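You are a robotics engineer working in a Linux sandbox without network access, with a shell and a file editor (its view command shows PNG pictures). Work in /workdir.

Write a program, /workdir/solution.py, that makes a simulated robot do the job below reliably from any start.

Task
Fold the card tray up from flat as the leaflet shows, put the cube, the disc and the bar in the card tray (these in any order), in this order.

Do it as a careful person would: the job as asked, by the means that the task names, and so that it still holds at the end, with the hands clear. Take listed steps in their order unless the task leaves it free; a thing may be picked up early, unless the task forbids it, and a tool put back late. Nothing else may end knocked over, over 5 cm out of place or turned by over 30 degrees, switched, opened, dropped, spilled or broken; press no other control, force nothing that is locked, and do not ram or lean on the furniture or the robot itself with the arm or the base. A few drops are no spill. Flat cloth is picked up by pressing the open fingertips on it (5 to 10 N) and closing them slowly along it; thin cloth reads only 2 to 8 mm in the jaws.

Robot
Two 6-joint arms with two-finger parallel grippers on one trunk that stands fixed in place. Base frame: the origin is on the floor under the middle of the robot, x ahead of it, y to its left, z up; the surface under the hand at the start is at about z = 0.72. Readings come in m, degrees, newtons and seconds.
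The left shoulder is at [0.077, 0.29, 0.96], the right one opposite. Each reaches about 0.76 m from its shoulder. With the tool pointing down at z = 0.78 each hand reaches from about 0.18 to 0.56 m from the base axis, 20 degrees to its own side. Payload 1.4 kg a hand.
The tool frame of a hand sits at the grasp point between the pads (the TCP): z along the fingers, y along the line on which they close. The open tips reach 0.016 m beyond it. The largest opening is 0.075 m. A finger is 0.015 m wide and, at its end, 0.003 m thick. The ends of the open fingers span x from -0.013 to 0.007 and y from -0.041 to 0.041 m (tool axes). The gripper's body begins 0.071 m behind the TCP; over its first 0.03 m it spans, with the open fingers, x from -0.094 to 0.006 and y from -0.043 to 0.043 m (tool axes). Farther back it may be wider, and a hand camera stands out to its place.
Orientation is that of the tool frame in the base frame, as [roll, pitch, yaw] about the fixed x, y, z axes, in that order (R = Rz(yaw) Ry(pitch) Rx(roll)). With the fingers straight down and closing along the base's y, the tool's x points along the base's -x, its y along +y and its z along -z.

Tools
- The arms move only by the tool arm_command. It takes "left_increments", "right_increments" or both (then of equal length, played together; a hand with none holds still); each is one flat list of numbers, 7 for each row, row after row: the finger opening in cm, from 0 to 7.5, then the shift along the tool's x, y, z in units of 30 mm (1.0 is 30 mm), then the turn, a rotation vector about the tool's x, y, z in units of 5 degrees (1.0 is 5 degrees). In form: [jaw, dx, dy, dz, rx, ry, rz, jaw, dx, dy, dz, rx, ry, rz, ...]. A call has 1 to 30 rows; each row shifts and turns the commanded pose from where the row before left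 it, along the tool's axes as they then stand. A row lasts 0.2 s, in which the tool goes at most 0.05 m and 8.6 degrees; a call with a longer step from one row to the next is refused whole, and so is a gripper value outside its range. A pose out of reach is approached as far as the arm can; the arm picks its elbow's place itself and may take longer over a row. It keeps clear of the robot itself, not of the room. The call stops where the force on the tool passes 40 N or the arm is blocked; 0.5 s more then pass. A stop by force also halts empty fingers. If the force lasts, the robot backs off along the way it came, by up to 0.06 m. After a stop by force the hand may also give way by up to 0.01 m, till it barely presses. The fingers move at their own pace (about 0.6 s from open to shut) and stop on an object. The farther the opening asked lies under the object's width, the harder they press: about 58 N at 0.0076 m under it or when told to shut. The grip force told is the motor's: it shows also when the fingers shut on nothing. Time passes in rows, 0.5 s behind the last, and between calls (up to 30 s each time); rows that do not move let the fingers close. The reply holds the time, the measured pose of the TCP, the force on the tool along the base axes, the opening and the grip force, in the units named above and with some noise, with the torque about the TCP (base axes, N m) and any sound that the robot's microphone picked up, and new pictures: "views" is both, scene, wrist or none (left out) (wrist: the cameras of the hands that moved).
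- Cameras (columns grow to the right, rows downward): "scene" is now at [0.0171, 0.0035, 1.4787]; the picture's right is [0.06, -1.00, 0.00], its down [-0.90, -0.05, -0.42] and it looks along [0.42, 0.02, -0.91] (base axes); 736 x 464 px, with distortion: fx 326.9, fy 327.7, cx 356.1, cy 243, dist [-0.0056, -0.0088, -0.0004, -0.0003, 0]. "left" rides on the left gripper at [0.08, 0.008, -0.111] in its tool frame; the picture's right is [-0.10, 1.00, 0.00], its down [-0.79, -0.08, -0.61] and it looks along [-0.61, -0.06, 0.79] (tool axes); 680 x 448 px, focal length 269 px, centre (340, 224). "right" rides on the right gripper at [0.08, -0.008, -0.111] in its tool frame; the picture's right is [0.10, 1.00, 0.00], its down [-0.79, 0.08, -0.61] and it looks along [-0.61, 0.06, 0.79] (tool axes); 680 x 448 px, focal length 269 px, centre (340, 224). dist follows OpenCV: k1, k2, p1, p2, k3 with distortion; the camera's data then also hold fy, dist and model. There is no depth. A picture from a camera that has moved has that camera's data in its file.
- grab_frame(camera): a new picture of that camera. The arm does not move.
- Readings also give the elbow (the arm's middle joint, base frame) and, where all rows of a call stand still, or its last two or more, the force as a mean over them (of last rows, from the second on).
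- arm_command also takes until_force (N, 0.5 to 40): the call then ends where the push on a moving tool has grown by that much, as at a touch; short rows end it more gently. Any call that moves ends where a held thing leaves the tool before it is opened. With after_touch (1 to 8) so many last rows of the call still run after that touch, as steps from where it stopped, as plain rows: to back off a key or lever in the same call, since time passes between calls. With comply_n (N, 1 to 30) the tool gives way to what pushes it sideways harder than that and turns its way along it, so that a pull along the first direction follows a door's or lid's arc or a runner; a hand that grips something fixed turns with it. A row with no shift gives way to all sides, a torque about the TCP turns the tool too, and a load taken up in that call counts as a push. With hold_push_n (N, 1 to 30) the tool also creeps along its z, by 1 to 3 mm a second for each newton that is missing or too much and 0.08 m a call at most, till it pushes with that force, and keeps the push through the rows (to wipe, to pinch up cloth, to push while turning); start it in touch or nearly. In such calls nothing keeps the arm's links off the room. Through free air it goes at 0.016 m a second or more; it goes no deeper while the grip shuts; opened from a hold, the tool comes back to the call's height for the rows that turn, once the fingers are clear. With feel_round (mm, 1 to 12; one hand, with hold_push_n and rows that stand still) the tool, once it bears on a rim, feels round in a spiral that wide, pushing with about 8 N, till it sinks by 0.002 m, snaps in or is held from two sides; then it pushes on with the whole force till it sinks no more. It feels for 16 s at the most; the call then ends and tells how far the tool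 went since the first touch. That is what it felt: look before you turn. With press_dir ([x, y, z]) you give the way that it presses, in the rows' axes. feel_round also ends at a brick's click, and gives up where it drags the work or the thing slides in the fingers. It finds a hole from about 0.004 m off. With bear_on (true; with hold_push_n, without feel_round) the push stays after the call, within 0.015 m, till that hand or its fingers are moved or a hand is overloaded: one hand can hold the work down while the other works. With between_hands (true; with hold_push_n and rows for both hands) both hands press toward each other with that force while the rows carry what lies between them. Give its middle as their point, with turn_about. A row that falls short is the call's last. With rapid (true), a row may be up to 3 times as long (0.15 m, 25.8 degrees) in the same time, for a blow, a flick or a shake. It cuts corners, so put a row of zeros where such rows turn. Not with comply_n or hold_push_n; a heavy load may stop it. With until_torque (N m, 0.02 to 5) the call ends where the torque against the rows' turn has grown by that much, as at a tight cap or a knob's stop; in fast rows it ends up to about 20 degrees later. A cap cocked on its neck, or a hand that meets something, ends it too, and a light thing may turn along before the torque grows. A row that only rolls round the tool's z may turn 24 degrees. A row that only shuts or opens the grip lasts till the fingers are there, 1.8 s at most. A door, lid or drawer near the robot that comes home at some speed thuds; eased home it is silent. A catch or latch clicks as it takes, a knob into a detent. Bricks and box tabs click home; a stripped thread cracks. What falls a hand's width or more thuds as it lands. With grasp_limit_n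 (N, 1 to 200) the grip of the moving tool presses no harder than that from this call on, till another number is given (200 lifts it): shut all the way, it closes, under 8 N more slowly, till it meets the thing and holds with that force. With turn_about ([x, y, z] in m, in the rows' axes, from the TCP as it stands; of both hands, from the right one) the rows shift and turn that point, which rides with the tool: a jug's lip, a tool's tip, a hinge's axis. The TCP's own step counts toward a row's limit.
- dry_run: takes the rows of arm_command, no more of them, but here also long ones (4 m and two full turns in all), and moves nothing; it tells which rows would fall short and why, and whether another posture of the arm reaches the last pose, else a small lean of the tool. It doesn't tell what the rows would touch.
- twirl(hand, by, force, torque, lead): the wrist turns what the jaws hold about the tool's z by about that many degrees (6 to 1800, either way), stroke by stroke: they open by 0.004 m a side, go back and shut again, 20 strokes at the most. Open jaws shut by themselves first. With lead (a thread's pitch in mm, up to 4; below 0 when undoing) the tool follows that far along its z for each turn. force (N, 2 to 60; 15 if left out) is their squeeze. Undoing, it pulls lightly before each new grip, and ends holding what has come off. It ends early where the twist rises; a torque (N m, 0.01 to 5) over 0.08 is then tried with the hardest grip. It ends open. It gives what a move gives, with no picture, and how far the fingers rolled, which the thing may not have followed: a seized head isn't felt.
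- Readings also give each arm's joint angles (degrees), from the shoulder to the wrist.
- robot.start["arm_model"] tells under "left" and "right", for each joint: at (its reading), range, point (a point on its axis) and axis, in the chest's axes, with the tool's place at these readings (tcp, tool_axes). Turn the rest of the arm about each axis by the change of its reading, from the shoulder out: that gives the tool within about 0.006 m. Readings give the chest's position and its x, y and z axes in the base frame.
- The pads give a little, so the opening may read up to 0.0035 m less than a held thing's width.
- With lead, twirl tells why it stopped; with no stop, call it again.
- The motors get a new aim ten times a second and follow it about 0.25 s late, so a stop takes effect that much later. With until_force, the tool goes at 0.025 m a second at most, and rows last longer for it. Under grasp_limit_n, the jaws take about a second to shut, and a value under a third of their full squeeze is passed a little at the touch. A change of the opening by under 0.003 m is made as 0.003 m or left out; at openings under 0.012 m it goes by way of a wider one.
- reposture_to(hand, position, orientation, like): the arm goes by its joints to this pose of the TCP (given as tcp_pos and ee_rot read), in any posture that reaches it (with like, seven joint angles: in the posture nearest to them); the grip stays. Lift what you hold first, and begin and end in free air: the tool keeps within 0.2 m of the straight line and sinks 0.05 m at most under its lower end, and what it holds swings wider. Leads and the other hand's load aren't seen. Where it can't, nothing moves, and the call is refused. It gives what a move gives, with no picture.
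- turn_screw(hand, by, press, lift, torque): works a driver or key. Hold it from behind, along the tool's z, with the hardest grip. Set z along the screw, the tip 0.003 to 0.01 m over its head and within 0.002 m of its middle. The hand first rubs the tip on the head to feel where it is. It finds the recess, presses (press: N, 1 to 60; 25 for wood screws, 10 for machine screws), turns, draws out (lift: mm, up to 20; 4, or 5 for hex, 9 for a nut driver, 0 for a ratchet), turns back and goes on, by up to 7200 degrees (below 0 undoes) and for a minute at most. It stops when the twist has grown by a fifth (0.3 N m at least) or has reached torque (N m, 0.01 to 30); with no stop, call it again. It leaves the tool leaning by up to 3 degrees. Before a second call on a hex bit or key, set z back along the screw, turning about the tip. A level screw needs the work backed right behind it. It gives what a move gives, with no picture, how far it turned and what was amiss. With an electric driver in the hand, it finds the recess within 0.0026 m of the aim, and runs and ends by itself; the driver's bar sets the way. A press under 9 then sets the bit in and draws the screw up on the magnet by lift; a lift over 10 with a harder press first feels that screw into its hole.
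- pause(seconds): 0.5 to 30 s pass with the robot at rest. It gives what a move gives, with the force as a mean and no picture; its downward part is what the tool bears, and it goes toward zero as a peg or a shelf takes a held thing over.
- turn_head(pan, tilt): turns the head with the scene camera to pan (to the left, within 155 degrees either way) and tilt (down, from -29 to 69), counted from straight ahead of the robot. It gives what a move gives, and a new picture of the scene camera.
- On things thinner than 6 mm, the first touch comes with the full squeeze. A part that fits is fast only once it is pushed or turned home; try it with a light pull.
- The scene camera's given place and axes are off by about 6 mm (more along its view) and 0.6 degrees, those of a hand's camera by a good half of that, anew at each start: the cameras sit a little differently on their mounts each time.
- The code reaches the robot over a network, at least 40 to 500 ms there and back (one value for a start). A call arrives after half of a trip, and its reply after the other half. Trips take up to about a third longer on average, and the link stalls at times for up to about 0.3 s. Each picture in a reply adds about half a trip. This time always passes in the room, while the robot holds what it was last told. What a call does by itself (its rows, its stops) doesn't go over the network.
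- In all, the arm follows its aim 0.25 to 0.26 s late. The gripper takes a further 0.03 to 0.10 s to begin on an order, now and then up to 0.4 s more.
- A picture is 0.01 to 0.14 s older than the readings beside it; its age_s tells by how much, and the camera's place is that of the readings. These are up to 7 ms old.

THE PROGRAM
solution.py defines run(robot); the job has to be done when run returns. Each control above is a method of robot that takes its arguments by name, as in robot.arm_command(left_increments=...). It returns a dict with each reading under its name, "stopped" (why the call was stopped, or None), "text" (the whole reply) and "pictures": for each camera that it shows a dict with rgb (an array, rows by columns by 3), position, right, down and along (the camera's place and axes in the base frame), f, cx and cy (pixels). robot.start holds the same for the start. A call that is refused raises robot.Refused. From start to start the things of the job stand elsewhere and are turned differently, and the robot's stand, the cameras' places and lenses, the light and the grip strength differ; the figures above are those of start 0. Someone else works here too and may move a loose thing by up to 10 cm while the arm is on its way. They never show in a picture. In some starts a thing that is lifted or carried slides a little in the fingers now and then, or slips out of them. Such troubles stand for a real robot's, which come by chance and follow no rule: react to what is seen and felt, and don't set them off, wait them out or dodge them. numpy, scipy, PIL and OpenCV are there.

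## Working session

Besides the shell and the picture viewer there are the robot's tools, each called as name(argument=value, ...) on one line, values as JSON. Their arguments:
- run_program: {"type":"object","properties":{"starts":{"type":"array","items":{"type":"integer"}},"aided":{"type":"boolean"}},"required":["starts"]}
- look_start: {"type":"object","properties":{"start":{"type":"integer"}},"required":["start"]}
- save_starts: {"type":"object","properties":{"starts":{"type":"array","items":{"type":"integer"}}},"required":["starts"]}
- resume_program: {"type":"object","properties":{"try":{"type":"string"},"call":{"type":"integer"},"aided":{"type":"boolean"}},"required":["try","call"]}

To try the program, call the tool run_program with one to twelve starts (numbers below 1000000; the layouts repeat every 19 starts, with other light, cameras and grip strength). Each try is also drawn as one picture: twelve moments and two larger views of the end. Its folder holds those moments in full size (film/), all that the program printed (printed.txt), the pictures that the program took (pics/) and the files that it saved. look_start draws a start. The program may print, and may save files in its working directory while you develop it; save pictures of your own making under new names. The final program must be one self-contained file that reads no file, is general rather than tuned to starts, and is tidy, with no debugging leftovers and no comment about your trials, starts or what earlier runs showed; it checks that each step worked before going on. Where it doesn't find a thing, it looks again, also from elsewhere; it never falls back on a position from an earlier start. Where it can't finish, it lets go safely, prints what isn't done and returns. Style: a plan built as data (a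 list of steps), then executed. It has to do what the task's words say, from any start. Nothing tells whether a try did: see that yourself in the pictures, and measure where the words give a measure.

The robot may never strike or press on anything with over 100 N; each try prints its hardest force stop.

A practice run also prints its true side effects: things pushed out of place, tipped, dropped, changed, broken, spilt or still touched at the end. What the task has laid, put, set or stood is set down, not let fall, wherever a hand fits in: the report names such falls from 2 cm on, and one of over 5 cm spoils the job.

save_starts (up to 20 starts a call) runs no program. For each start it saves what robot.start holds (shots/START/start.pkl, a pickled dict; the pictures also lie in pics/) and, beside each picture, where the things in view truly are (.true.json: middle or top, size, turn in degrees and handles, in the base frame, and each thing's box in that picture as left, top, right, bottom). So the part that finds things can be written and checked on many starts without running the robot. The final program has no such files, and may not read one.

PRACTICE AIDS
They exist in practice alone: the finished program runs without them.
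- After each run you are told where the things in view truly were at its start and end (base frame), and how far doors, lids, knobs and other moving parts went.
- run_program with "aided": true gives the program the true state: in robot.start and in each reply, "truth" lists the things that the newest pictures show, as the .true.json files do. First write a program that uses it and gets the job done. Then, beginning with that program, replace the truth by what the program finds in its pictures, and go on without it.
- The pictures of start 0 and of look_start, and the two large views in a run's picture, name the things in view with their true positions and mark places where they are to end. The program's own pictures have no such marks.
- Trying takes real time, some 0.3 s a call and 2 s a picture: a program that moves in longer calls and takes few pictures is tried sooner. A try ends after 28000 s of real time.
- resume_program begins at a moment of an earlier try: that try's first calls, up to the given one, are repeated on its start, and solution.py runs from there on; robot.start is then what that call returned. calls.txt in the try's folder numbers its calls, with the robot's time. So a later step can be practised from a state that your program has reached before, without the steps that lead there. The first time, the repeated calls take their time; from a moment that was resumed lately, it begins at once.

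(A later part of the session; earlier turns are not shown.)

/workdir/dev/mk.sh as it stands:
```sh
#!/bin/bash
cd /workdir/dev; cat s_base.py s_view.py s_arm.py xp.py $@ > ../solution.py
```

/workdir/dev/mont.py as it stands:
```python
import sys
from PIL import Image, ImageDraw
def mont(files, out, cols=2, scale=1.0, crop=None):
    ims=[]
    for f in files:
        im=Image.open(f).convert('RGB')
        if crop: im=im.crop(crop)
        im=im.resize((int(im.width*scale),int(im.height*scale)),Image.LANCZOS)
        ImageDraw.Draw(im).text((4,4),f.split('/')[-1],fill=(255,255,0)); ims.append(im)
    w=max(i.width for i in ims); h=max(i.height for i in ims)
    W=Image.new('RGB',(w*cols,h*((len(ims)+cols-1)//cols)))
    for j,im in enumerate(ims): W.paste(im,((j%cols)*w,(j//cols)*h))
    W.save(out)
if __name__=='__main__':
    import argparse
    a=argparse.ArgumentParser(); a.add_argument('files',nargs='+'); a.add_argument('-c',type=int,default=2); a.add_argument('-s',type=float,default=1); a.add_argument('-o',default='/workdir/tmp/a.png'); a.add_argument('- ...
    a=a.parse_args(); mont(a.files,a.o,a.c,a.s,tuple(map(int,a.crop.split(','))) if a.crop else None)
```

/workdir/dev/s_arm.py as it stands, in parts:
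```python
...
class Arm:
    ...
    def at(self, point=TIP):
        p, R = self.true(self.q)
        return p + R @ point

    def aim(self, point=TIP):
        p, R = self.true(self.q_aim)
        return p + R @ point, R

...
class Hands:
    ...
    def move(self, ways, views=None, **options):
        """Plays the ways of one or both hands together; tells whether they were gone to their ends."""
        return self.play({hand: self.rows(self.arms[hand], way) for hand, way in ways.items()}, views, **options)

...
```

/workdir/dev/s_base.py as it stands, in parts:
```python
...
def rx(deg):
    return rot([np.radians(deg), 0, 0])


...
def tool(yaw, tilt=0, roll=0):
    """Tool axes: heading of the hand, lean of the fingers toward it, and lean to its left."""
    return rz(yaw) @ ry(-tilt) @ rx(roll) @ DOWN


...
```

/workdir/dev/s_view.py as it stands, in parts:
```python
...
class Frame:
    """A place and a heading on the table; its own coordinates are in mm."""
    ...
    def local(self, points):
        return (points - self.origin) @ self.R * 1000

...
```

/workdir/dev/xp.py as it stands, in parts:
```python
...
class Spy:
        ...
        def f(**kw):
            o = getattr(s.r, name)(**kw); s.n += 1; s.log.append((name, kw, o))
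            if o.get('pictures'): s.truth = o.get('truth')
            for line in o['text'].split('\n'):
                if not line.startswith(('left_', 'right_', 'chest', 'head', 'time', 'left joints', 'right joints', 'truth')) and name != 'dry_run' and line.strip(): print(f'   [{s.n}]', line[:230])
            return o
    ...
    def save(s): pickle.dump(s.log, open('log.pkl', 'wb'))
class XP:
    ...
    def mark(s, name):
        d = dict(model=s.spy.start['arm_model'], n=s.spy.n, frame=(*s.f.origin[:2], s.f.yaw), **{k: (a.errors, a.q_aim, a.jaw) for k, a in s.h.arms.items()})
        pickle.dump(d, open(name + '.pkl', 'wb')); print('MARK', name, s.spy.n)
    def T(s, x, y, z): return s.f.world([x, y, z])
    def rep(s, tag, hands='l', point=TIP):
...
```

run_program(starts=[10], aided=true)

```text
start 10: the program ran to its end; ended at 69 s after 20 calls; force stops 0; side effects: lab tray is still touched; picture: runs/014_start10/film.png
truly, at the start (base frame, m): card tray middle [0.384, -0.102, 0.721], turned -132.0 degrees; cube middle [0.686, -0.085, 0.736], turned 31.0 degrees; card tray inside top [0.387, -0.105, 0.723], turned -132.0 degrees; disc middle [0.667, 0.176, 0.73], turned -100.0 degrees; bar middle [0.578, 0.119, 0.729], turned -167.0 degrees; card tray left front ear middle [0.402, 0.047, 0.721], turned to 0.0 degrees (shut 90.0, open 0.0); card tray right outer wall middle [0.3, -0.195, 0.721], turned to 0.0 degrees (shut 90.0, open 0.0); card tray right front ear middle [0.238, -0.134, 0.721], turned to 0.0 degrees (shut 90.0, open 0.0); card tray right wall top middle [0.28, -0.217, 0.721], turned to 0.0 degrees (shut 90.0, open 0.0); card tray right inner wall middle [0.261, -0.239, 0.721], turned to 0.0 degrees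 (shut 90.0, open 0.0); card tray front wall middle [0.319, -0.043, 0.721], turned to 0.0 degrees (shut 90.0, open 0.0); card tray right back ear middle [0.367, -0.251, 0.721], turned to 0.0 degrees (shut 90.0, open 0.0); card tray back wall middle [0.45, -0.161, 0.721], turned to 0.0 degrees (shut 90.0, open 0.0); card tray left outer wall middle [0.468, -0.009, 0.721], turned to 0.0 degrees (shut 90.0, open 0.0); card tray left wall top middle [0.488, 0.013, 0.721], turned to 0.0 degrees (shut 90.0, open 0.0); card tray left inner wall middle [0.508, 0.035, 0.721], turned to 0.0 degrees (shut 90.0, open 0.0)
truly, at the end (base frame, m): card tray middle [0.377, -0.095, 0.721], turned -132.0 degrees; cube middle [0.686, -0.085, 0.736], turned 31.0 degrees; card tray inside top [0.38, -0.097, 0.723], turned -132.0 degrees; disc middle [0.667, 0.176, 0.73], turned -100.0 degrees; bar middle [0.578, 0.119, 0.729], turned -167.0 degrees; card tray back wall middle [0.442, -0.154, 0.721], turned to 0.0 degrees (shut 90.0, open 0.0); card tray front wall middle [0.312, -0.035, 0.722], turned to 0.0 degrees (shut 90.0, open 0.0); card tray right outer wall middle [0.293, -0.187, 0.722], turned to 0.3 degrees (shut 90.0, open 0.0); card tray right back ear middle [0.359, -0.243, 0.722], turned to 0.0 degrees (shut 90.0, open 0.0); card tray left outer wall middle [0.461, -0.002, 0.721], turned to 0.0 degrees (shut 90.0, open 0.0); card tray right wall top middle [0.273, -0.209, 0.722], turned to -0.0 degrees (shut 90.0, open 0.0); card tray left back ear middle [0.524, -0.063, 0.722], turned to 0.0 degrees (shut 90.0, open 0.0); card tray right front ear middle [0.231, -0.126, 0.722], turned to 0.0 degrees (shut 90.0, open 0.0); card tray left wall top middle [0.482, 0.02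, 0.722], turned to -0.0 degrees (shut 90.0, open 0.0); card tray left front ear middle [0.395, 0.054, 0.722], turned to 0.0 degrees (shut 90.0, open 0.0); card tray right inner wall middle [0.253, -0.231, 0.722], turned to -0.0 degrees (shut 90.0, open 0.0)
truly, parts that move: card tray left front ear turns from 90 (shut) to 0 (open) degrees: 0 at the start, 0 to 0 on the way, 0 at the end; card tray right outer wall turns from 90 (shut) to 0 (open) degrees: 0 at the start, 0 to 0.3 on the way, 0.3 at the end; card tray right front ear turns from 90 (shut) to 0 (open) degrees: 0 at the start, 0 to 0 on the way, 0 at the end; card tray right wall top turns from 90 (shut) to 0 (open) degrees: 0 at the start, 0 to 0 on the way, -0 at the end; card tray right inner wall turns from 90 (shut) to 0 (open) degrees: 0 at the start, 0 to 0 on the way, -0 at the end; card tray front wall turns from 90 (shut) to 0 (open) degrees: 0 at the start, 0 to 0 on the way, 0 at the end; card tray right back ear turns from 90 (shut) to 0 (open) degrees: 0 at the start, 0 to 0 on the way, 0 at the end; card tray back wall turns from 90 (shut) to 0 (open) degrees: 0 at the start, 0 to 0 on the way, 0 at the end
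rms [0.2, 0.7, 0.33, 0.36, 0.35, 0.24, 0.42, 0.73, 0.91, 0.39, 0.33, 0.45, 1.3, 0.72] 0.9416325092315674 [0.3787, -0.1025, 0.72] -132.1032216968988
left [ 0.5  0.1 -0.5  0.8  0.4 -0.1  0.3  1.  -1.   1.  -0.9 -1.2 -1.5  1.5 -1.1 -1.4  0.6 -0.2 -0.1  0.3 -0.3]
right [ 0.2 -0.2 -0.2  0.7  0.4  0.7  0.3 -0.6 -0.7  0.3 -0.5 -0.2 -0.3  0.5  0.4 -0.   0.5 -0.8  0.7 -0.  -1.4]
MARK cal 17
 18 hold: r aim [10. 20. -4.] at [11.  20.3  2. ] F [1.6 0.1 9.2] |  tray [-3.9  3.6  1. ] -132 0
 19 drag: r aim [ 10. -15.  -4.] at [8.6 5.7 4.1] F [-1.7  8.  14.4] |  tray [-4.4 -6.3  1. ] -132 0
   [20] left hand out of reach, approached as far as the arm can: row 13 (row 13: the arm would meet the robot's body; short by 0.016 m and 6.0 degrees)
 20 look: l aim [ -30.7 -179.9   93.2] at [ -30.7 -179.9   93.2] F [-0.5 -0.8  0.7] |  tray [-4.4 -6.3  1. ] -132 0
MARK hold 20
```

```bash
cd /workdir; python dev/mont.py $(ls runs/014_start10/pics/*left.png | tail -1) $(ls runs/014_start10/pics/*scene.png | tail -1)
```

```text
(no output)
```

View /workdir/tmp/a.png

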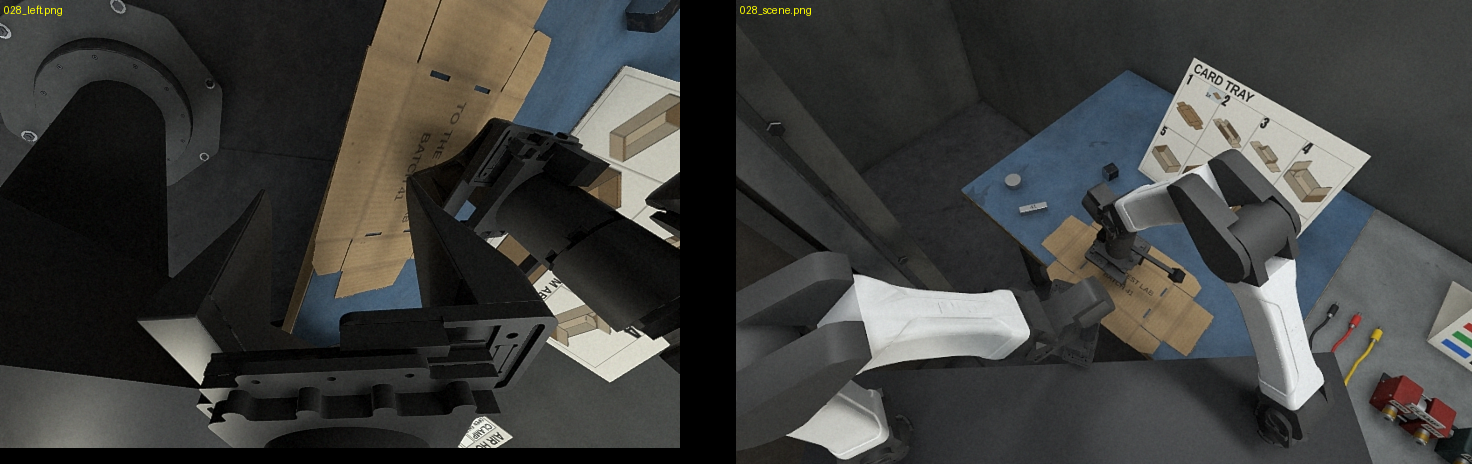

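```bash
cd /workdir/dev; cat >> xp.py <<'E'
def finger(side, jaw):
    return np.array([0.005, side * (jaw / 2 + 0.001), 0.016])
def retruth(x, off=None):
    """dev: moves the frame with the truth's tray, keeping the offset that the calibration has"""
    t = [t for t in x.spy.truth if t['name'] == 'card tray'][0]
    x.f = Frame(t['centre'][0] - off[0], t['centre'][1] - off[1], t['yaw'] - off[2])
E
cat > e11.py <<'E'
def run(robot):
    x = XP(robot, '/workdir/runs/014_start10/hold.pkl'); h = x.h
    off = np.array([0.384 - 0.3787, -0.102 + 0.1025, 0]); T = x.T
    try:
        h.move({'right': [dict(p=T(10, -35, -3), step=.005, rest=2), dict(p=T(10, -20, -6), step=.005, rest=2)]}, views='scene'); x.rep('drag', 'r')
        retruth(x, off)
        pt = finger(-1, .075)
        R = x.f.R @ rx(25) @ tool(0, 20)
        h.move({'left': [dict(p=T(-80, -140, 40), R=R, point=pt, jaw=0.075), dict(p=T(-80, -125, -8), step=.01), dict(p=T(-80, -103, -8), step=.005, rest=2)]}, views='both'); x.rep('under', 'l', pt)
        W = lambda a, r=42, o=2: T(-80, -61.5 - r * np.cos(np.radians(a)) - o * np.sin(np.radians(a)), 1.5 + r * np.sin(np.radians(a)) - o * np.cos(np.radians(a)))
        last = 0
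        for top in (10, 30, 60, 90, 110, 130):
            h.move({'left': [dict(p=W(a), point=pt, step=.01) for a in np.arange(last, top + 1, 10)] + [dict(rest=2)]}, views='wrist'); x.rep(f'up {top}', 'l', pt)
            last = max(0, top - 60)
            h.move({'left': [dict(p=W(a), point=pt, step=.01) for a in np.arange(top, last - 1, -10)] + [dict(rest=2)]}, views='wrist'); x.rep(f'back {last}', 'l', pt)
        x.mark('up')
    finally:
        x.spy.save()
E
./mk.sh e11.py
```

```text
(no output)
```

resume_program(try="014_start10", call=20, aided=true)

```text
start 10: the program ran to its end; ended at 95 s after 14 calls; force stops 0; side effects: lab tray is still touched; picture: runs/015_start10/film.png
truly, at the start (base frame, m): card tray middle [0.384, -0.102, 0.721], turned -132.0 degrees; cube middle [0.686, -0.085, 0.736], turned 31.0 degrees; card tray inside top [0.387, -0.105, 0.723], turned -132.0 degrees; disc middle [0.667, 0.176, 0.73], turned -100.0 degrees; bar middle [0.578, 0.119, 0.729], turned -167.0 degrees; card tray left front ear middle [0.402, 0.047, 0.721], turned to 0.0 degrees (shut 90.0, open 0.0); card tray right outer wall middle [0.3, -0.195, 0.721], turned to 0.0 degrees (shut 90.0, open 0.0); card tray right front ear middle [0.238, -0.134, 0.721], turned to 0.0 degrees (shut 90.0, open 0.0); card tray right wall top middle [0.28, -0.217, 0.721], turned to 0.0 degrees (shut 90.0, open 0.0); card tray right inner wall middle [0.261, -0.239, 0.721], turned to 0.0 degrees (shut 90.0, open 0.0); card tray front wall middle [0.319, -0.043, 0.721], turned to 0.0 degrees (shut 90.0, open 0.0); card tray right back ear middle [0.367, -0.251, 0.721], turned to 0.0 degrees (shut 90.0, open 0.0); card tray back wall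 middle [0.45, -0.161, 0.721], turned to 0.0 degrees (shut 90.0, open 0.0); card tray left outer wall middle [0.468, -0.009, 0.721], turned to 0.0 degrees (shut 90.0, open 0.0); card tray left wall top middle [0.488, 0.013, 0.721], turned to 0.0 degrees (shut 90.0, open 0.0); card tray left inner wall middle [0.508, 0.035, 0.721], turned to 0.0 degrees (shut 90.0, open 0.0)
truly, at the end (base frame, m): card tray middle [0.364, -0.082, 0.721], turned -133.0 degrees; cube middle [0.686, -0.085, 0.736], turned 31.0 degrees; card tray inside top [0.367, -0.084, 0.723], turned -133.0 degrees; disc middle [0.667, 0.176, 0.73], turned -100.0 degrees; bar middle [0.578, 0.119, 0.729], turned -167.0 degrees; card tray left front ear middle [0.384, 0.067, 0.722], turned to 0.0 degrees (shut 90.0, open 0.0); card tray back wall middle [0.429, -0.142, 0.722], turned to 0.0 degrees (shut 90.0, open 0.0); card tray front wall middle [0.3, -0.022, 0.721], turned to 0.0 degrees (shut 90.0, open 0.0); card tray left outer wall middle [0.45, 0.01, 0.721], turned to 0.0 degrees (shut 90.0, open 0.0); card tray right outer wall middle [0.279, -0.173, 0.722], turned to 0.3 degrees (shut 90.0, open 0.0); card tray left wall top middle [0.47, 0.032, 0.722], turned to -0.0 degrees (shut 90.0, open 0.0); card tray right back ear middle [0.345, -0.23, 0.722], turned to 0.0 degrees (shut 90.0, open 0.0); card tray left inner wall middle [0.49, 0.053, 0.722], turned to -0.0 degrees (shut 90.0, open 0.0); card tray right wall top middle [0.259, -0.195, 0.722], turned to -0.0 degrees (shut 90.0, open 0.0); card tray left back ear middle [0.511, -0.051, 0.722], turned to 0.0 degrees (shut 90.0, open 0.0); card tray right front ear middle [0.218, -0.112, 0.722], turned to 0.1 degrees (shut 90.0,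 open 0.0)
truly, parts that move: card tray left front ear turns from 90 (shut) to 0 (open) degrees: 0 at the start, 0 to 0 on the way, 0 at the end; card tray right outer wall turns from 90 (shut) to 0 (open) degrees: 0 at the start, 0 to 0.3 on the way, 0.3 at the end; card tray right front ear turns from 90 (shut) to 0 (open) degrees: 0 at the start, 0 to 0.1 on the way, 0.1 at the end; card tray right wall top turns from 90 (shut) to 0 (open) degrees: 0 at the start, 0 to 0 on the way, -0 at the end; card tray right inner wall turns from 90 (shut) to 0 (open) degrees: 0 at the start, 0 to 0 on the way, -0 at the end; card tray front wall turns from 90 (shut) to 0 (open) degrees: 0 at the start, -0.1 to 9.6 on the way, 0 at the end; card tray right back ear turns from 90 (shut) to 0 (open) degrees: 0 at the start, 0 to 0 on the way, 0 at the end; card tray back wall turns from 90 (shut) to 0 (open) degrees: 0 at the start, 0 to 0 on the way, 0 at the end
: l aim [ -80.  -103.5   -0.5] at [ -80.7 -112.9   -2. ] F [-0.5 -1.3  1.8] | fw=7 tray [-3.3  2.8  1. ] -133 0
 25 up 30: l aim [-80.  -98.9  20.8] at [ -80.4 -106.5   17.1] F [-0.3 -1.8 -4.8] |  tray [-4.   3.5  1. ] -133 0
 26 back 0: l aim [ -80.  -103.5   -0.5] at [ -81.6 -104.9    1.2] F [-0.8 -0.8  4.9] |  tray [-3.3  2.8  1. ] -133 0
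   [27] left hand out of reach, approached as far as the arm can: row 7 (row 7: the arm would meet the other arm; short by 0.004 m and 0.0 degrees)
 27 up 60: l aim [ -79.9 -106.8   26.9] at [ -79.9 -106.8   26.9] F [-0.8 -6.2 -5.2] |  tray [-3.3  2.8  1. ] -133 0
   [28] left hand out of reach, approached as far as the arm can: row 1 (row 1: the arm would meet the other arm; short by 0.008 m and 0.0 degrees)
 28 back 0: l aim [ -79.9 -106.8   27. ] at [ -79.9 -106.8   27. ] F [-1.3 -5.7 -6. ] |  tray [-3.3  2.8  1. ] -133 0
   [29] left hand out of reach, approached as far as the arm can: row 2 (row 2: the arm would meet the other arm; short by 0.009 m and 0.0 degrees)
 29 up 90: l aim [ -80.5 -105.4   22.6] at [ -80.5 -105.4   22.6] F [ -0.6 -12.5   7.3] |  tray [-3.3  2.8  1. ] -133 0
   [30] left hand out of reach, approached as far as the arm can: row 1 (row 1: the arm would meet the other arm; short by 0.009 m and 0.0 degrees)
 30 back 30: l aim [ -80.5 -105.    22.5] at [ -80.5 -105.    22.5] F [ -1.8 -11.7   5.5] |  tray [-3.3  2.8  1. ] -133 0
   [31] left hand out of reach, approached as far as the arm can: row 1 (row 1: the arm would meet the other arm; short by 0.006 m and 0.0 degrees)
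 31 up 110: l aim [ -80.6 -105.    22.5] at [ -80.6 -105.    22.5] F [ -1.  -11.    6.1] |  tray [-3.3  2.8  1. ] -133 0
   [32] left hand out of reach, approached as far as the arm can: row 1 (row 1: the arm would meet the other arm; short by 0.01 m and 0.0 degrees)
 32 back 50: l aim [ -80.5 -104.9   22.5] at [ -80.5 -104.9   22.5] F [ -2.3 -10.6   6. ] |  tray [-3.3  2.8  1. ] -133 0
   [33] left hand out of reach, approached as far as the arm can: row 1 (row 1: the arm would meet the other arm; short by 0.009 m and 0.0 degrees)
 33 up 130: l aim [ -80.6 -104.8   22.5] at [ -80.6 -104.8   22.5] F [ -2.2 -11.    5.2] |  tray [-3.3  2.8  1. ] -133 0
   [34] left hand out of reach, approached as far as the arm can: row 1 (row 1: the arm would meet the other arm; short by 0.01 m and 0.0 degrees)
 34 back 70: l aim [ -80.6 -104.8   22.5] at [ -80.6 -104.8   22.5] F [ -0.7 -11.3   6.5] |  tray [-3.3  2.8  1. ] -133 0
MARK up 34
```

```bash
cd /workdir; head -8 runs/015_start10/printed.txt; ls runs/015_start10/pics/*.png; python dev/mont.py $(ls runs/015_start10/pics/*left.png | sed -n '1,4p;6p') $(ls runs/015_start10/film/*.png | tail -1)
```

```text
 21 drag: r aim [ 10. -20.  -6.] at [  8.5 -12.2   2.2] F [ 1.   2.2 18.1] |  tray [ -6.  -23.9   1. ] -133 0
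 22 under: l aim [ -80. -103.   -8.] at [ -80.5 -112.3  -10.3] F [-0.8 -8.1  3.7] |  tray [-4.   3.5  1. ] -133 0
 23 up 10: l aim [ -80.  -103.2    6.8] at [ -80.7 -111.9    1.7] F [-0.7 -0.8 -7. ] | fw=10 tray [-3.3  2.8  1. ] -133 0
 24 back 0: l aim [ -80.  -103.5   -0.5] at [ -80.7 -112.9   -2. ] F [-0.5 -1.3  1.8] | fw=7 tray [-3.3  2.8  1. ] -133 0
 25 up 30: l aim [-80.  -98.9  20.8] at [ -80.4 -106.5   17.1] F [-0.3 -1.8 -4.8] |  tray [-4.   3.5  1. ] -133 0
 26 back 0: l aim [ -80.  -103.5   -0.5] at [ -81.6 -104.9    1.2] F [-0.8 -0.8  4.9] |  tray [-3.3  2.8  1. ] -133 0
   [27] left hand out of reach, approached as far as the arm can: row 7 (row 7: the arm would meet the other arm; short by 0.004 m and 0.0 degrees)
 27 up 60: l aim [ -79.9 -106.8   26.9] at [ -79.9 -106.8   26.9] F [-0.8 -6.2 -5.2] |  tray [-3.3  2.8  1. ] -133 0
runs/015_start10/pics/030_left.png
runs/015_start10/pics/030_scene.png
runs/015_start10/pics/031_scene.png
runs/015_start10/pics/032_left.png
runs/015_start10/pics/032_scene.png
runs/015_start10/pics/033_left.png
runs/015_start10/pics/034_left.png
runs/015_start10/pics/035_left.png
runs/015_start10/pics/037_left.png
runs/015_start10/pics/038_left.png
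runs/015_start10/pics/039_left.png
runs/015_start10/pics/041_left.png
runs/015_start10/pics/042_left.png
runs/015_start10/pics/043_left.png
runs/015_start10/pics/044_left.png
runs/015_start10/pics/045_left.png
runs/015_start10/pics/047_left.png
```

View /workdir/tmp/a.png

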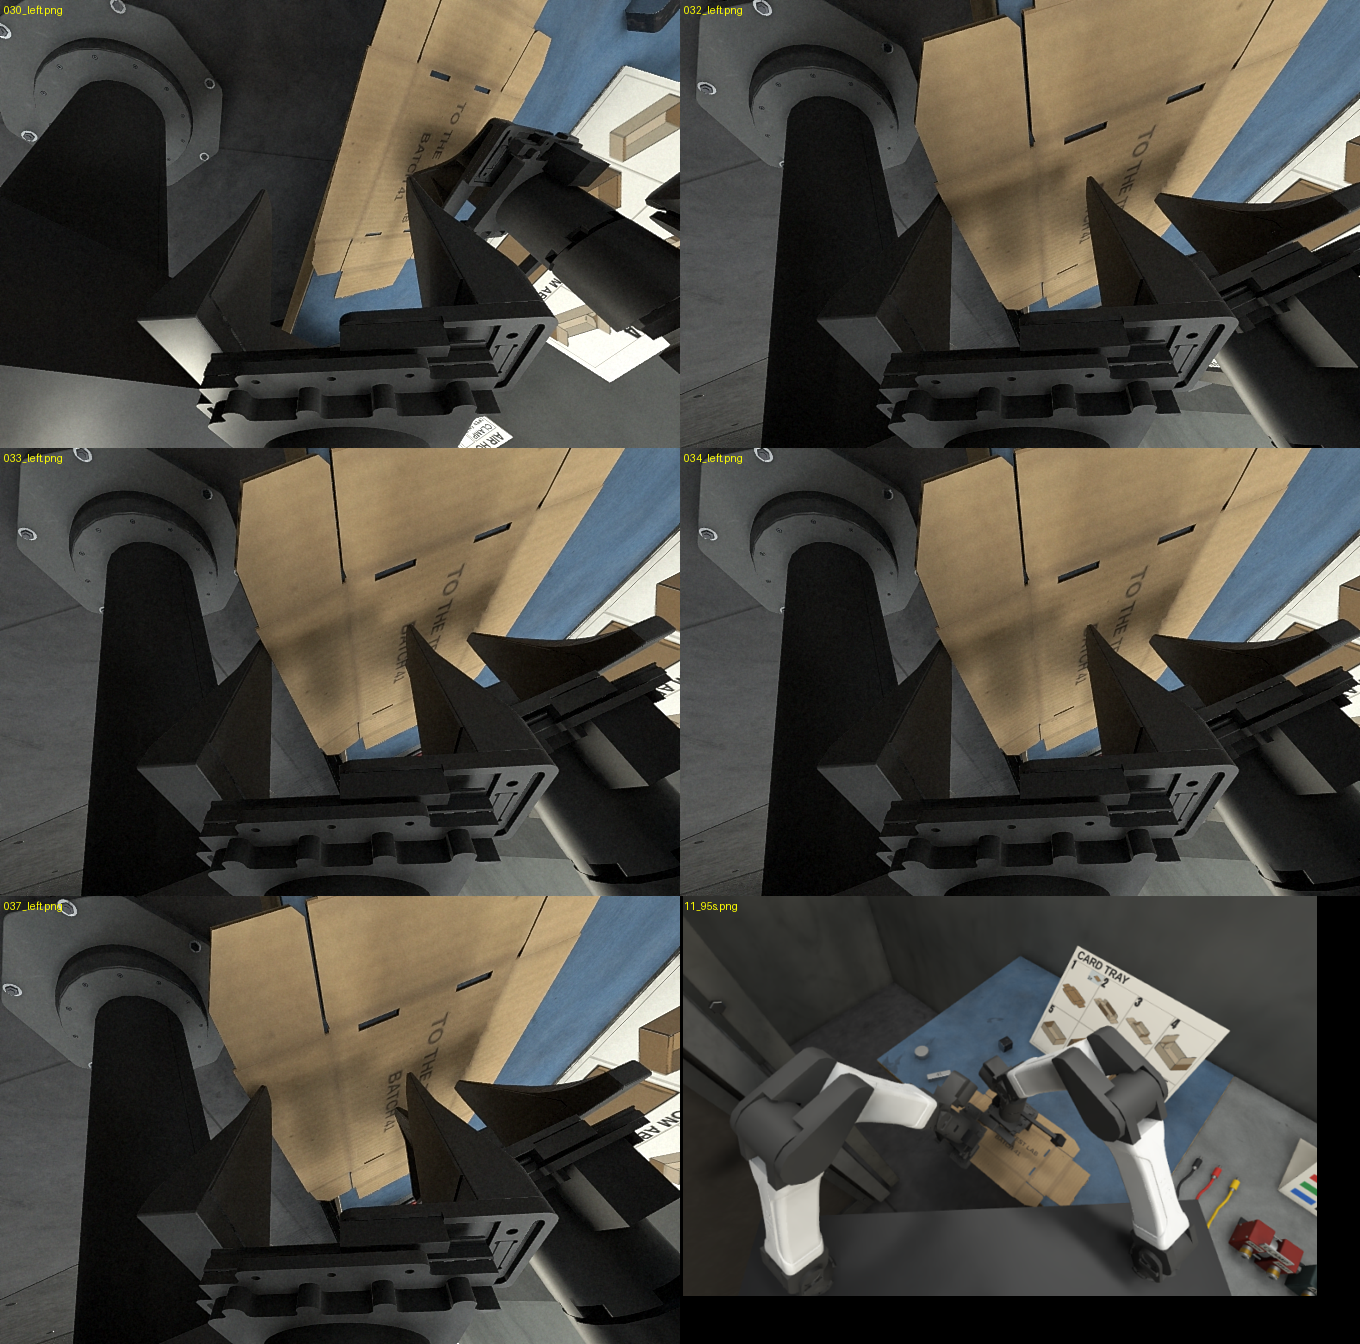

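```bash
cd /workdir/dev; cat > e11.py <<'E'
def run(robot):
    x = XP(robot, '/workdir/runs/014_start10/hold.pkl'); h = x.h
    off = np.array([0.384 - 0.3787 - 0.0003, -0.102 + 0.1025 + .001, 0]); T = x.T
    try:
        h.move({'right': [dict(p=T(10, -35, -3), step=.005, rest=2), dict(p=T(10, -15, 0), step=.005), dict(p=T(10, -12, 30))]}, views='scene')
        retruth(x, off)
        Rr = x.f.R @ rx(-15) @ tool(180, 25)
        h.move({'right': [dict(p=T(50, 10, 30), R=Rr, jaw=0), dict(p=T(50, 10, 8)), dict(p=T(50, 10, -3), step=.003, rest=2)]}); x.rep('hold', 'r')
        pt = finger(-1, .06)
        R = x.f.R @ rx(35) @ tool(0, 20)
        h.move({'left': [dict(p=T(-80, -140, 40), R=R, point=pt, jaw=0.06), dict(p=T(-80, -125, -15), step=.01), dict(p=T(-80, -95, -12), step=.005, rest=2)]}, views='wrist'); x.rep('under', 'l', pt)
        x.mark('under')
        W = lambda a, r=36, o=2: T(-80, -61.5 - r * np.cos(np.radians(a)) - o * np.sin(np.radians(a)), 1.5 + r * np.sin(np.radians(a)) - o * np.cos(np.radians(a)))
        last = 0
        for top, back in ((20, 20), (40, 40), (60, 10), (90, 30), (110, 40), (130, 50)):
            h.move({'left': [dict(p=W(a), point=pt, step=.01) for a in np.arange(last, top + 1, 10)] + [dict(rest=2)]}, views='wrist'); x.rep(f'up {top}', 'l', pt)
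            last = back
            if back < top: h.move({'left': [dict(p=W(a), point=pt, step=.01) for a in np.arange(top, last - 1, -10)] + [dict(rest=2)]}, views='wrist'); x.rep(f'back {last}', 'l', pt)
        x.mark('up')
    finally:
        x.spy.save()
E
./mk.sh e11.py
```

```text
(no output)
```

resume_program(try="014_start10", call=20, aided=true)

```text
start 10: the program ran to its end; ended at 109 s after 13 calls; force stops 0; side effects: lab tray is still touched; picture: runs/016_start10/film.png
truly, at the start (base frame, m): card tray middle [0.384, -0.102, 0.721], turned -132.0 degrees; cube middle [0.686, -0.085, 0.736], turned 31.0 degrees; card tray inside top [0.387, -0.105, 0.723], turned -132.0 degrees; disc middle [0.667, 0.176, 0.73], turned -100.0 degrees; bar middle [0.578, 0.119, 0.729], turned -167.0 degrees; card tray left front ear middle [0.402, 0.047, 0.721], turned to 0.0 degrees (shut 90.0, open 0.0); card tray right outer wall middle [0.3, -0.195, 0.721], turned to 0.0 degrees (shut 90.0, open 0.0); card tray right front ear middle [0.238, -0.134, 0.721], turned to 0.0 degrees (shut 90.0, open 0.0); card tray right wall top middle [0.28, -0.217, 0.721], turned to 0.0 degrees (shut 90.0, open 0.0); card tray right inner wall middle [0.261, -0.239, 0.721], turned to 0.0 degrees (shut 90.0, open 0.0); card tray front wall middle [0.319, -0.043, 0.721], turned to 0.0 degrees (shut 90.0, open 0.0); card tray right back ear middle [0.367, -0.251, 0.721], turned to 0.0 degrees (shut 90.0, open 0.0); card tray back wall middle [0.45, -0.161, 0.721], turned to 0.0 degrees (shut 90.0, open 0.0); card tray left outer wall middle [0.468, -0.009, 0.721], turned to 0.0 degrees (shut 90.0, open 0.0); card tray left wall top middle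 [0.488, 0.013, 0.721], turned to 0.0 degrees (shut 90.0, open 0.0); card tray left inner wall middle [0.508, 0.035, 0.721], turned to 0.0 degrees (shut 90.0, open 0.0)
truly, at the end (base frame, m): card tray middle [0.37, -0.08, 0.721], turned -136.0 degrees; cube middle [0.686, -0.085, 0.736], turned 31.0 degrees; card tray inside top [0.373, -0.083, 0.723], turned -136.0 degrees; disc middle [0.667, 0.176, 0.73], turned -100.0 degrees; bar middle [0.578, 0.119, 0.729], turned -167.0 degrees; card tray right outer wall middle [0.28, -0.167, 0.722], turned to 0.2 degrees (shut 90.0, open 0.0); card tray left front ear middle [0.398, 0.067, 0.722], turned to 0.0 degrees (shut 90.0, open 0.0); card tray front wall middle [0.309, -0.017, 0.721], turned to -0.0 degrees (shut 90.0, open 0.0); card tray back wall middle [0.431, -0.144, 0.722], turned to 0.1 degrees (shut 90.0, open 0.0); card tray right back ear middle [0.342, -0.228, 0.722], turned to 0.1 degrees (shut 90.0, open 0.0); card tray right wall top middle [0.259, -0.188, 0.722], turned to -0.0 degrees (shut 90.0, open 0.0); card tray left outer wall middle [0.46, 0.006, 0.722], turned to 0.0 degrees (shut 90.0, open 0.0); card tray right front ear middle [0.222, -0.102, 0.722], turned to 0.0 degrees (shut 90.0, open 0.0); card tray right inner wall middle [0.237, -0.208, 0.722], turned to -0.0 degrees (shut 90.0, open 0.0); card tray left wall top middle [0.482, 0.027, 0.722], turned to -0.0 degrees (shut 90.0, open 0.0); card tray left inner wall middle [0.503, 0.047, 0.722], turned to -0.0 degrees (shut 90.0, open 0.0)
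truly, parts that move: card tray left front ear turns from 90 (shut) to 0 (open) degrees: 0 at the start, 0 to 0 on the way, 0 at the end; card tray right outer wall turns from 90 (shut) to 0 (open) degrees: 0 at the start, 0 to 0.3 on the way, 0.2 at the end; card tray right front ear turns from 90 (shut) to 0 (open) degrees: 0 at the start, 0 to 0 on the way, 0 at the end; card tray right wall top turns from 90 (shut) to 0 (open) degrees: 0 at the start, 0 to 0 on the way, -0 at the end; card tray right inner wall turns from 90 (shut) to 0 (open) degrees: 0 at the start, 0 to 0 on the way, -0 at the end; card tray front wall turns from 90 (shut) to 0 (open) degrees: 0 at the start, 0 to 12.2 on the way, -0 at the end; card tray right back ear turns from 90 (shut) to 0 (open) degrees: 0 at the start, 0 to 0.1 on the way, 0.1 at the end; card tray back wall turns from 90 (shut) to 0 (open) degrees: 0 at the start, 0 to 0.1 on the way, 0.1 at the end
 22 hold: r aim [50. 10. -3.] at [52.5 10.9  2. ] F [ 5.2  2.6 21.8]
 23 under: l aim [-80. -95. -12.] at [ -80.5 -106.8  -18.5] F [-0.9 -8.5  2.2] |  tray [-4.5  2.6  1. ] -133 0
MARK under 23
 24 up 20: l aim [-80.  -96.   11.9] at [ -81.9 -106.6    3.6] F [-2.2 -2.  -7.7] | fw=12 tray [-6.6  4.8  1. ] -135 0
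 25 up 40: l aim [-80.  -90.4  23.1] at [-81.2 -89.1  22.3] F [ 0.3 -0.6 -3.3] |  tray [-8.6  7.   1. ] -136 0
 26 up 60: l aim [-80.  -81.2  31.7] at [-81.4 -76.9  32.9] F [ 0.4  0.9 -3.8] |  tray [-8.6  7.   1. ] -136 0
 27 back 10: l aim [-80.  -97.3   5.8] at [-80.4 -94.5   8.7] F [-0.7  0.3  3.4] |  tray [-8.6  7.   1. ] -136 0
 28 up 90: l aim [-80.  -63.5  37.5] at [-80.  -56.8  41.2] F [-0.4 -4.6  2. ] |  tray [-8.6  7.   1. ] -136 0
 29 back 30: l aim [-80.  -93.7  17.8] at [-79.6 -90.7  20.3] F [-0.8 -1.5  2.8] |  tray [-8.6  7.   1. ] -136 0
 30 up 110: l aim [-80.  -51.1  36. ] at [-80.2 -44.4  40.7] F [ 0.2 -5.2  1.8] |  tray [-8.6  7.   1. ] -136 0
 31 back 40: l aim [-80.  -90.4  23.1] at [-81.  -86.8  25.2] F [0.1 0.2 2.4] |  tray [-8.6  7.   1. ] -136 0
 32 up 130: l aim [-80.  -39.9  30.4] at [-79.2 -33.9  34.9] F [ 0.3 -4.8  2.3] |  tray [-8.6  7.   1. ] -136 0
 33 back 50: l aim [-80.  -86.2  27.8] at [-80.1 -83.5  28.4] F [ 0.1  4.3 -1.5] |  tray [-9.3  6.3  1. ] -136 0
MARK up 33
```

```bash
cd /workdir/dev; cat > e12.py <<'E'
def pinch(x, hand, side, s, xt, head, tilt=0, press=9, grip=12, rolls=(10, 20, 30, 45, 60)):
    """side: +1 back wall, -1 front wall; s: tool side of the inner finger"""
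    h = x.h; a = h.arms[hand]; k = hand[0]; T = x.T
    Rf = lambda r: x.f.R @ rx(side * r) @ tool(head, tilt)
    jaw = 0.066; pt = finger(s, jaw); y = side * 54
    h.move({hand: [dict(p=T(xt, y, 40), R=Rf(-4), jaw=jaw, point=pt), dict(p=T(xt, y, 9), step=.01, rest=2), dict(p=T(xt, y, 3 - press), step=.003, rest=2)]}, views='wrist'); x.rep('press', k, pt)
    print('outer', x.f.local(a.at(finger(-s, jaw))))
    pt2 = finger(s, 0.058)
    h.move({hand: [dict(p=T(xt, y, 3 - press), point=pt2, jaw=0, rows=3, rest=4)]}, views='wrist', grasp_limit_n=grip); x.rep('shut', k, finger(s, a.width))
    print('outer', x.f.local(a.at(finger(-s, a.width))), a.width, h.reply[hand + '_grip_force'])
    for r in rolls:
        h.move({hand: [dict(p=T(xt, y, 3 - press), point=pt2, R=Rf(r), rows=5, rest=1)]}, views='wrist'); x.rep(f'roll {r}', k, finger(s, a.width))
        print('   outer', x.f.local(a.at(finger(-s, a.width))), a.width, h.reply[hand + '_grip_force'], x.f.R.T @ h.reply[hand + '_wrist_torque'] * 10)
    h.move({hand: [dict(jaw=0.075, rows=3), dict(p=T(xt, side * 20, 40), point=pt2)]}, views='wrist'); x.rep('off', k)
def run(robot):
    x = XP(robot, '/workdir/runs/014_start10/cal.pkl'); h = x.h
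    try:
        pinch(x, 'right', 1, 1, 20, 180)
    finally:
        x.spy.save()
E
./mk.sh e12.py
```

```text
(no output)
```

resume_program(try="014_start10", call=17, aided=true)

```text
start 10: the program ran to its end; ended at 78 s after 8 calls; force stops 0; side effects: none; picture: runs/017_start10/film.png
truly, at the start (base frame, m): card tray middle [0.384, -0.102, 0.721], turned -132.0 degrees; cube middle [0.686, -0.085, 0.736], turned 31.0 degrees; card tray inside top [0.387, -0.105, 0.723], turned -132.0 degrees; disc middle [0.667, 0.176, 0.73], turned -100.0 degrees; bar middle [0.578, 0.119, 0.729], turned -167.0 degrees; card tray left front ear middle [0.402, 0.047, 0.721], turned to 0.0 degrees (shut 90.0, open 0.0); card tray right outer wall middle [0.3, -0.195, 0.721], turned to 0.0 degrees (shut 90.0, open 0.0); card tray right front ear middle [0.238, -0.134, 0.721], turned to 0.0 degrees (shut 90.0, open 0.0); card tray right wall top middle [0.28, -0.217, 0.721], turned to 0.0 degrees (shut 90.0, open 0.0); card tray right inner wall middle [0.261, -0.239, 0.721], turned to 0.0 degrees (shut 90.0, open 0.0); card tray front wall middle [0.319, -0.043, 0.721], turned to 0.0 degrees (shut 90.0, open 0.0); card tray right back ear middle [0.367, -0.251, 0.721], turned to 0.0 degrees (shut 90.0, open 0.0); card tray back wall middle [0.45, -0.161, 0.721], turned to 0.0 degrees (shut 90.0, open 0.0); card tray left outer wall middle [0.468, -0.009, 0.721], turned to 0.0 degrees (shut 90.0, open 0.0); card tray left wall top middle [0.488, 0.013, 0.721], turned to 0.0 degrees (shut 90.0, open 0.0); card tray left inner wall middle [0.508, 0.035, 0.721], turned to 0.0 degrees (shut 90.0, open 0.0)
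truly, at the end (base frame, m): card tray middle [0.387, -0.105, 0.721], turned -132.0 degrees; cube middle [0.686, -0.085, 0.736], turned 31.0 degrees; card tray inside top [0.39, -0.107, 0.723], turned -132.0 degrees; disc middle [0.667, 0.176, 0.73], turned -100.0 degrees; bar middle [0.578, 0.119, 0.729], turned -167.0 degrees; card tray back wall middle [0.452, -0.164, 0.722], turned to 0.1 degrees (shut 90.0, open 0.0); card tray right outer wall middle [0.302, -0.197, 0.722], turned to 0.0 degrees (shut 90.0, open 0.0); card tray front wall middle [0.322, -0.045, 0.722], turned to 0.0 degrees (shut 90.0, open 0.0); card tray right back ear middle [0.368, -0.253, 0.722], turned to 0.0 degrees (shut 90.0, open 0.0); card tray right wall top middle [0.282, -0.219, 0.722], turned to -0.0 degrees (shut 90.0, open 0.0); card tray left outer wall middle [0.471, -0.013, 0.722], turned to 0.0 degrees (shut 90.0, open 0.0); card tray right front ear middle [0.24, -0.136, 0.722], turned to 0.0 degrees (shut 90.0, open 0.0); card tray left back ear middle [0.533, -0.073, 0.722], turned to 0.1 degrees (shut 90.0, open 0.0); card tray right inner wall middle [0.262, -0.241, 0.721], turned to -0.0 degrees (shut 90.0, open 0.0); card tray left wall top middle [0.491, 0.009, 0.722], turned to -0.0 degrees (shut 90.0, open 0.0); card tray left front ear middle [0.405, 0.044, 0.722], turned to -0.0 degrees (shut 90.0, open 0.0)
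truly, parts that move: card tray left front ear turns from 90 (shut) to 0 (open) degrees: 0 at the start, 0 to 0 on the way, -0 at the end; card tray right outer wall turns from 90 (shut) to 0 (open) degrees: 0 at the start, 0 to 0.1 on the way, 0 at the end; card tray right front ear turns from 90 (shut) to 0 (open) degrees: 0 at the start, 0 to 0 on the way, 0 at the end; card tray right wall top turns from 90 (shut) to 0 (open) degrees: 0 at the start, 0 to 0 on the way, -0 at the end; card tray right inner wall turns from 90 (shut) to 0 (open) degrees: 0 at the start, 0 to 0 on the way, -0 at the end; card tray front wall turns from 90 (shut) to 0 (open) degrees: 0 at the start, 0 to 0 on the way, 0 at the end; card tray right back ear turns from 90 (shut) to 0 (open) degrees: 0 at the start, 0 to 0 on the way, 0 at the end; card tray back wall turns from 90 (shut) to 0 (open) degrees: 0 at the start, 0 to 0.1 on the way, 0.1 at the end
 18 press: r aim [20. 54. -6.] at [21.  55.2  1.7] F [ 3.5 -2.9 11.7] |  tray [-3.9  3.6  1. ] -132 0
outer [ 21.4 123.1  -2.4]
 19 shut: r aim [20.  55.9 -6.1] at [20.  60.   0.8] F [ 1.9  2.2 11.5] |  tray [-3.8  6.4  2. ] -132 0
outer [ 19.9 116.2  -2.2] 0.0542 8.3
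 20 roll 10: r aim [20.  65.3 -4. ] at [21.2 67.2  1.2] F [-2.8  2.3  7.2] |  tray [-3.8  6.4  2. ] -132 0
   outer [ 21.  103.6   7.9] 0.035 0.0 [-2.  -0.6 -0.3]
 21 roll 20: r aim [20.  81.3  3.9] at [22.1 79.5  4.3] F [-1.8 -0.1 -1.3] |  tray [-3.4 13.5  1. ] -132 0
   outer [22.1 81.4  4.9] 0.0 18.0 [-0.7 -0.1  0.5]
 22 roll 30: r aim [20.  79.1  8.5] at [22.3 78.1  7.6] F [-3.6  0.8 -3.2] |  tray [-3.4 13.5  1. ] -132 0
   outer [22.3 79.8  8.5] 0.0 17.7 [-0.8 -0.3  0.1]
 23 roll 45: r aim [20.  74.5 14.5] at [20.2 73.7 16.3] F [-0.5 -0.6  2.3] |  tray [-3.4 13.5  1. ] -132 0
   outer [20.2 75.1 17.7] 0.0 17.9 [-1.  -0.5  0.3]
 24 roll 60: r aim [20.  68.5 19.1] at [20.3 67.4 19.1] F [4.  1.1 3.5] |  tray [-3.4 13.5  1. ] -132 0
   outer [20.2 68.4 20.8] 0.0 17.2 [-1.4 -0.1  0.4]
 25 off: r aim [18. 35. 66.] at [16.7 37.6 65.6] F [-0.2  0.9 -2.8] |  tray [-3.7  7.9  1. ] -132 0
```

```bash
cd /workdir/dev; cat > e12.py <<'E'
def pinch(x, hand, side, s, xt, head, tilt=0, force=26, grip=10, rolls=(4, 8, 14, 20, 30, 45, 60)):
    """side: +1 back wall, -1 front wall; s: tool side of the inner finger"""
    h = x.h; a = h.arms[hand]; k = hand[0]; T = x.T
    Rf = lambda r: x.f.R @ rx(side * r) @ tool(head, tilt)
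    jaw = 0.072; pt = finger(s, jaw); y = side * 48; z = -4
    h.move({hand: [dict(p=T(xt, y, 40), R=Rf(-3), jaw=jaw, point=pt), dict(p=T(xt, y, 9), step=.01, rest=2), dict(p=T(xt, y, z), step=.003, rest=2)]}); x.rep('press', k, pt)
    print('outer', x.f.local(a.at(finger(-s, jaw))))
    h.move({hand: [dict(jaw=0.064, rows=3, rest=2)]}); x.rep('near', k, finger(s, a.width))
    pt2 = finger(s, 0.064); y = x.f.local(a.aim(pt2)[0])[1]
    z -= (force - a.force[2]) / 1.6
    h.move({hand: [dict(p=T(xt, y, z), point=pt2, step=.003, rest=2)]}); x.rep('press', k, pt2)
    h.move({hand: [dict(jaw=0, rows=3, rest=4)]}, views='wrist', grasp_limit_n=grip); x.rep('shut', k, finger(s, a.width))
    print('outer', x.f.local(a.at(finger(-s, a.width))), a.width, h.reply[hand + '_grip_force'])
    pt2 = finger(s, a.width); y = x.f.local(a.aim(pt2)[0])[1]
    for r in rolls:
        h.move({hand: [dict(p=T(xt, y, z), point=pt2, R=Rf(r), rows=4, rest=1)]}, views='wrist'); x.rep(f'roll {r}', k, finger(s, a.width))
        print('   outer', x.f.local(a.at(finger(-s, a.width))), a.width, h.reply[hand + '_grip_force'], x.f.R.T @ h.reply[hand + '_wrist_torque'] * 10)
        if a.width < 0.04: break
        z -= np.clip((force - a.force[2]) / 3, -3, 3)
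    h.move({hand: [dict(jaw=0.075, rows=3), dict(p=T(xt, side * 20, 40), point=pt2)]}, views='wrist'); x.rep('off', k)
def run(robot):
    x = XP(robot, '/workdir/runs/014_start10/cal.pkl'); h = x.h
    try:
        pinch(x, 'right', 1, 1, 20, 180)
    finally:
        x.spy.save()
E
./mk.sh e12.py
```

```text
(no output)
```

resume_program(try="014_start10", call=17, aided=true)

```text
start 10: the program ran to its end; ended at 82 s after 8 calls; force stops 0; side effects: none; picture: runs/018_start10/film.png
truly, at the start (base frame, m): card tray middle [0.384, -0.102, 0.721], turned -132.0 degrees; cube middle [0.686, -0.085, 0.736], turned 31.0 degrees; card tray inside top [0.387, -0.105, 0.723], turned -132.0 degrees; disc middle [0.667, 0.176, 0.73], turned -100.0 degrees; bar middle [0.578, 0.119, 0.729], turned -167.0 degrees; card tray left front ear middle [0.402, 0.047, 0.721], turned to 0.0 degrees (shut 90.0, open 0.0); card tray right outer wall middle [0.3, -0.195, 0.721], turned to 0.0 degrees (shut 90.0, open 0.0); card tray right front ear middle [0.238, -0.134, 0.721], turned to 0.0 degrees (shut 90.0, open 0.0); card tray right wall top middle [0.28, -0.217, 0.721], turned to 0.0 degrees (shut 90.0, open 0.0); card tray right inner wall middle [0.261, -0.239, 0.721], turned to 0.0 degrees (shut 90.0, open 0.0); card tray front wall middle [0.319, -0.043, 0.721], turned to 0.0 degrees (shut 90.0, open 0.0); card tray right back ear middle [0.367, -0.251, 0.721], turned to 0.0 degrees (shut 90.0, open 0.0); card tray back wall middle [0.45, -0.161, 0.721], turned to 0.0 degrees (shut 90.0, open 0.0); card tray left outer wall middle [0.468, -0.009, 0.721], turned to 0.0 degrees (shut 90.0, open 0.0); card tray left wall top middle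 [0.488, 0.013, 0.721], turned to 0.0 degrees (shut 90.0, open 0.0); card tray left inner wall middle [0.508, 0.035, 0.721], turned to 0.0 degrees (shut 90.0, open 0.0)
truly, at the end (base frame, m): card tray middle [0.383, -0.102, 0.721], turned -132.0 degrees; cube middle [0.686, -0.085, 0.736], turned 31.0 degrees; card tray inside top [0.386, -0.105, 0.723], turned -132.0 degrees; disc middle [0.667, 0.176, 0.73], turned -100.0 degrees; bar middle [0.578, 0.119, 0.729], turned -167.0 degrees; card tray back wall middle [0.448, -0.161, 0.723], turned to 2.7 degrees (shut 90.0, open 0.0); card tray right back ear middle [0.366, -0.251, 0.723], turned to 0.3 degrees (shut 90.0, open 0.0); card tray right outer wall middle [0.299, -0.196, 0.722], turned to 0.1 degrees (shut 90.0, open 0.0); card tray front wall middle [0.317, -0.044, 0.722], turned to 0.0 degrees (shut 90.0, open 0.0); card tray left back ear middle [0.529, -0.069, 0.723], turned to 0.1 degrees (shut 90.0, open 0.0); card tray right wall top middle [0.279, -0.218, 0.722], turned to 0.0 degrees (shut 90.0, open 0.0); card tray left outer wall middle [0.466, -0.009, 0.722], turned to 0.1 degrees (shut 90.0, open 0.0); card tray right front ear middle [0.237, -0.136, 0.722], turned to 0.0 degrees (shut 90.0, open 0.0); card tray right inner wall middle [0.26, -0.24, 0.722], turned to -0.0 degrees (shut 90.0, open 0.0); card tray left wall top middle [0.486, 0.013, 0.722], turned to 0.0 degrees (shut 90.0, open 0.0); card tray left front ear middle [0.399, 0.046, 0.722], turned to 0.0 degrees (shut 90.0, open 0.0)
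truly, parts that move: card tray left front ear turns from 90 (shut) to 0 (open) degrees: 0 at the start, 0 to 0 on the way, 0 at the end; card tray right outer wall turns from 90 (shut) to 0 (open) degrees: 0 at the start, 0 to 0.1 on the way, 0.1 at the end; card tray right front ear turns from 90 (shut) to 0 (open) degrees: 0 at the start, 0 to 0 on the way, 0 at the end; card tray right wall top turns from 90 (shut) to 0 (open) degrees: 0 at the start, 0 to 0 on the way, 0 at the end; card tray right inner wall turns from 90 (shut) to 0 (open) degrees: 0 at the start, 0 to 0 on the way, -0 at the end; card tray front wall turns from 90 (shut) to 0 (open) degrees: 0 at the start, 0 to 0 on the way, 0 at the end; card tray right back ear turns from 90 (shut) to 0 (open) degrees: 0 at the start, 0 to 0.3 on the way, 0.3 at the end; card tray back wall turns from 90 (shut) to 0 (open) degrees: 0 at the start, 0 to 12.2 on the way, 2.7 at the end
 18 press: r aim [20. 48. -4.] at [20.9 48.8  1.6] F [ 3.1 -2.1  7.1]
outer [ 21.3 122.7  -1.7]
 19 near: r aim [20.  52.  -4.2] at [21.1 52.6  1.5] F [-1.8  0.7  8.1]
 20 press: r aim [ 20.   52.  -15.2] at [22.2 52.5 -0.8] F [-3.8 -1.2 23.4]
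 21 shut: r aim [ 20.   52.8 -15.2] at [22.5 53.5 -1. ] F [-1.7  0.7 23. ] |  tray [-3.8  6.4  1. ] -132 0
outer [ 22.6 117.8  -4.1] 0.0623 10.8
 22 roll 4: r aim [ 20.   53.  -15.2] at [23.5 51.6 -1.3] F [-3.7  2.2 22.5] | bw=7 tray [-3.8  6.4  1. ] -132 0
   outer [ 23.3 115.4   2.1] 0.0619 9.5 [-9.5 -1.6 -0.8]
 23 roll 8: r aim [ 20.   53.2 -16.3] at [23.8 51.6 -1.8] F [-1.9  1.5 26.7] | bw=12 tray [-3.8  6.4  1. ] -132 0
   outer [ 23.6 114.7   6.3] 0.0616 7.8 [-11.2  -0.4  -2. ]
 24 roll 14: r aim [ 20.   64.2 -13.3] at [22.9 57.8 -0.4] F [ 0.5 -4.3 25.9] | bw=3 tray [-3.7  7.9  1. ] -132 0
   outer [22.6 97.6  8.5] 0.0388 0.0 [-5.7  0.5  0.1]
 25 off: r aim [18.  51.2 47.8] at [16.5 54.3 46.8] F [-5.6  3.1 -1.9] | bw=3 tray [-3.3  2.9  1. ] -132 0
```

```bash
cd /workdir/dev; sed -i 's/pinch(x, .right., 1, 1, 20, 180)/pinch(x, "right", 1, 1, 20, 180, force=35, grip=19)/' e12.py; ./mk.sh e12.py
```

```text
(no output)
```

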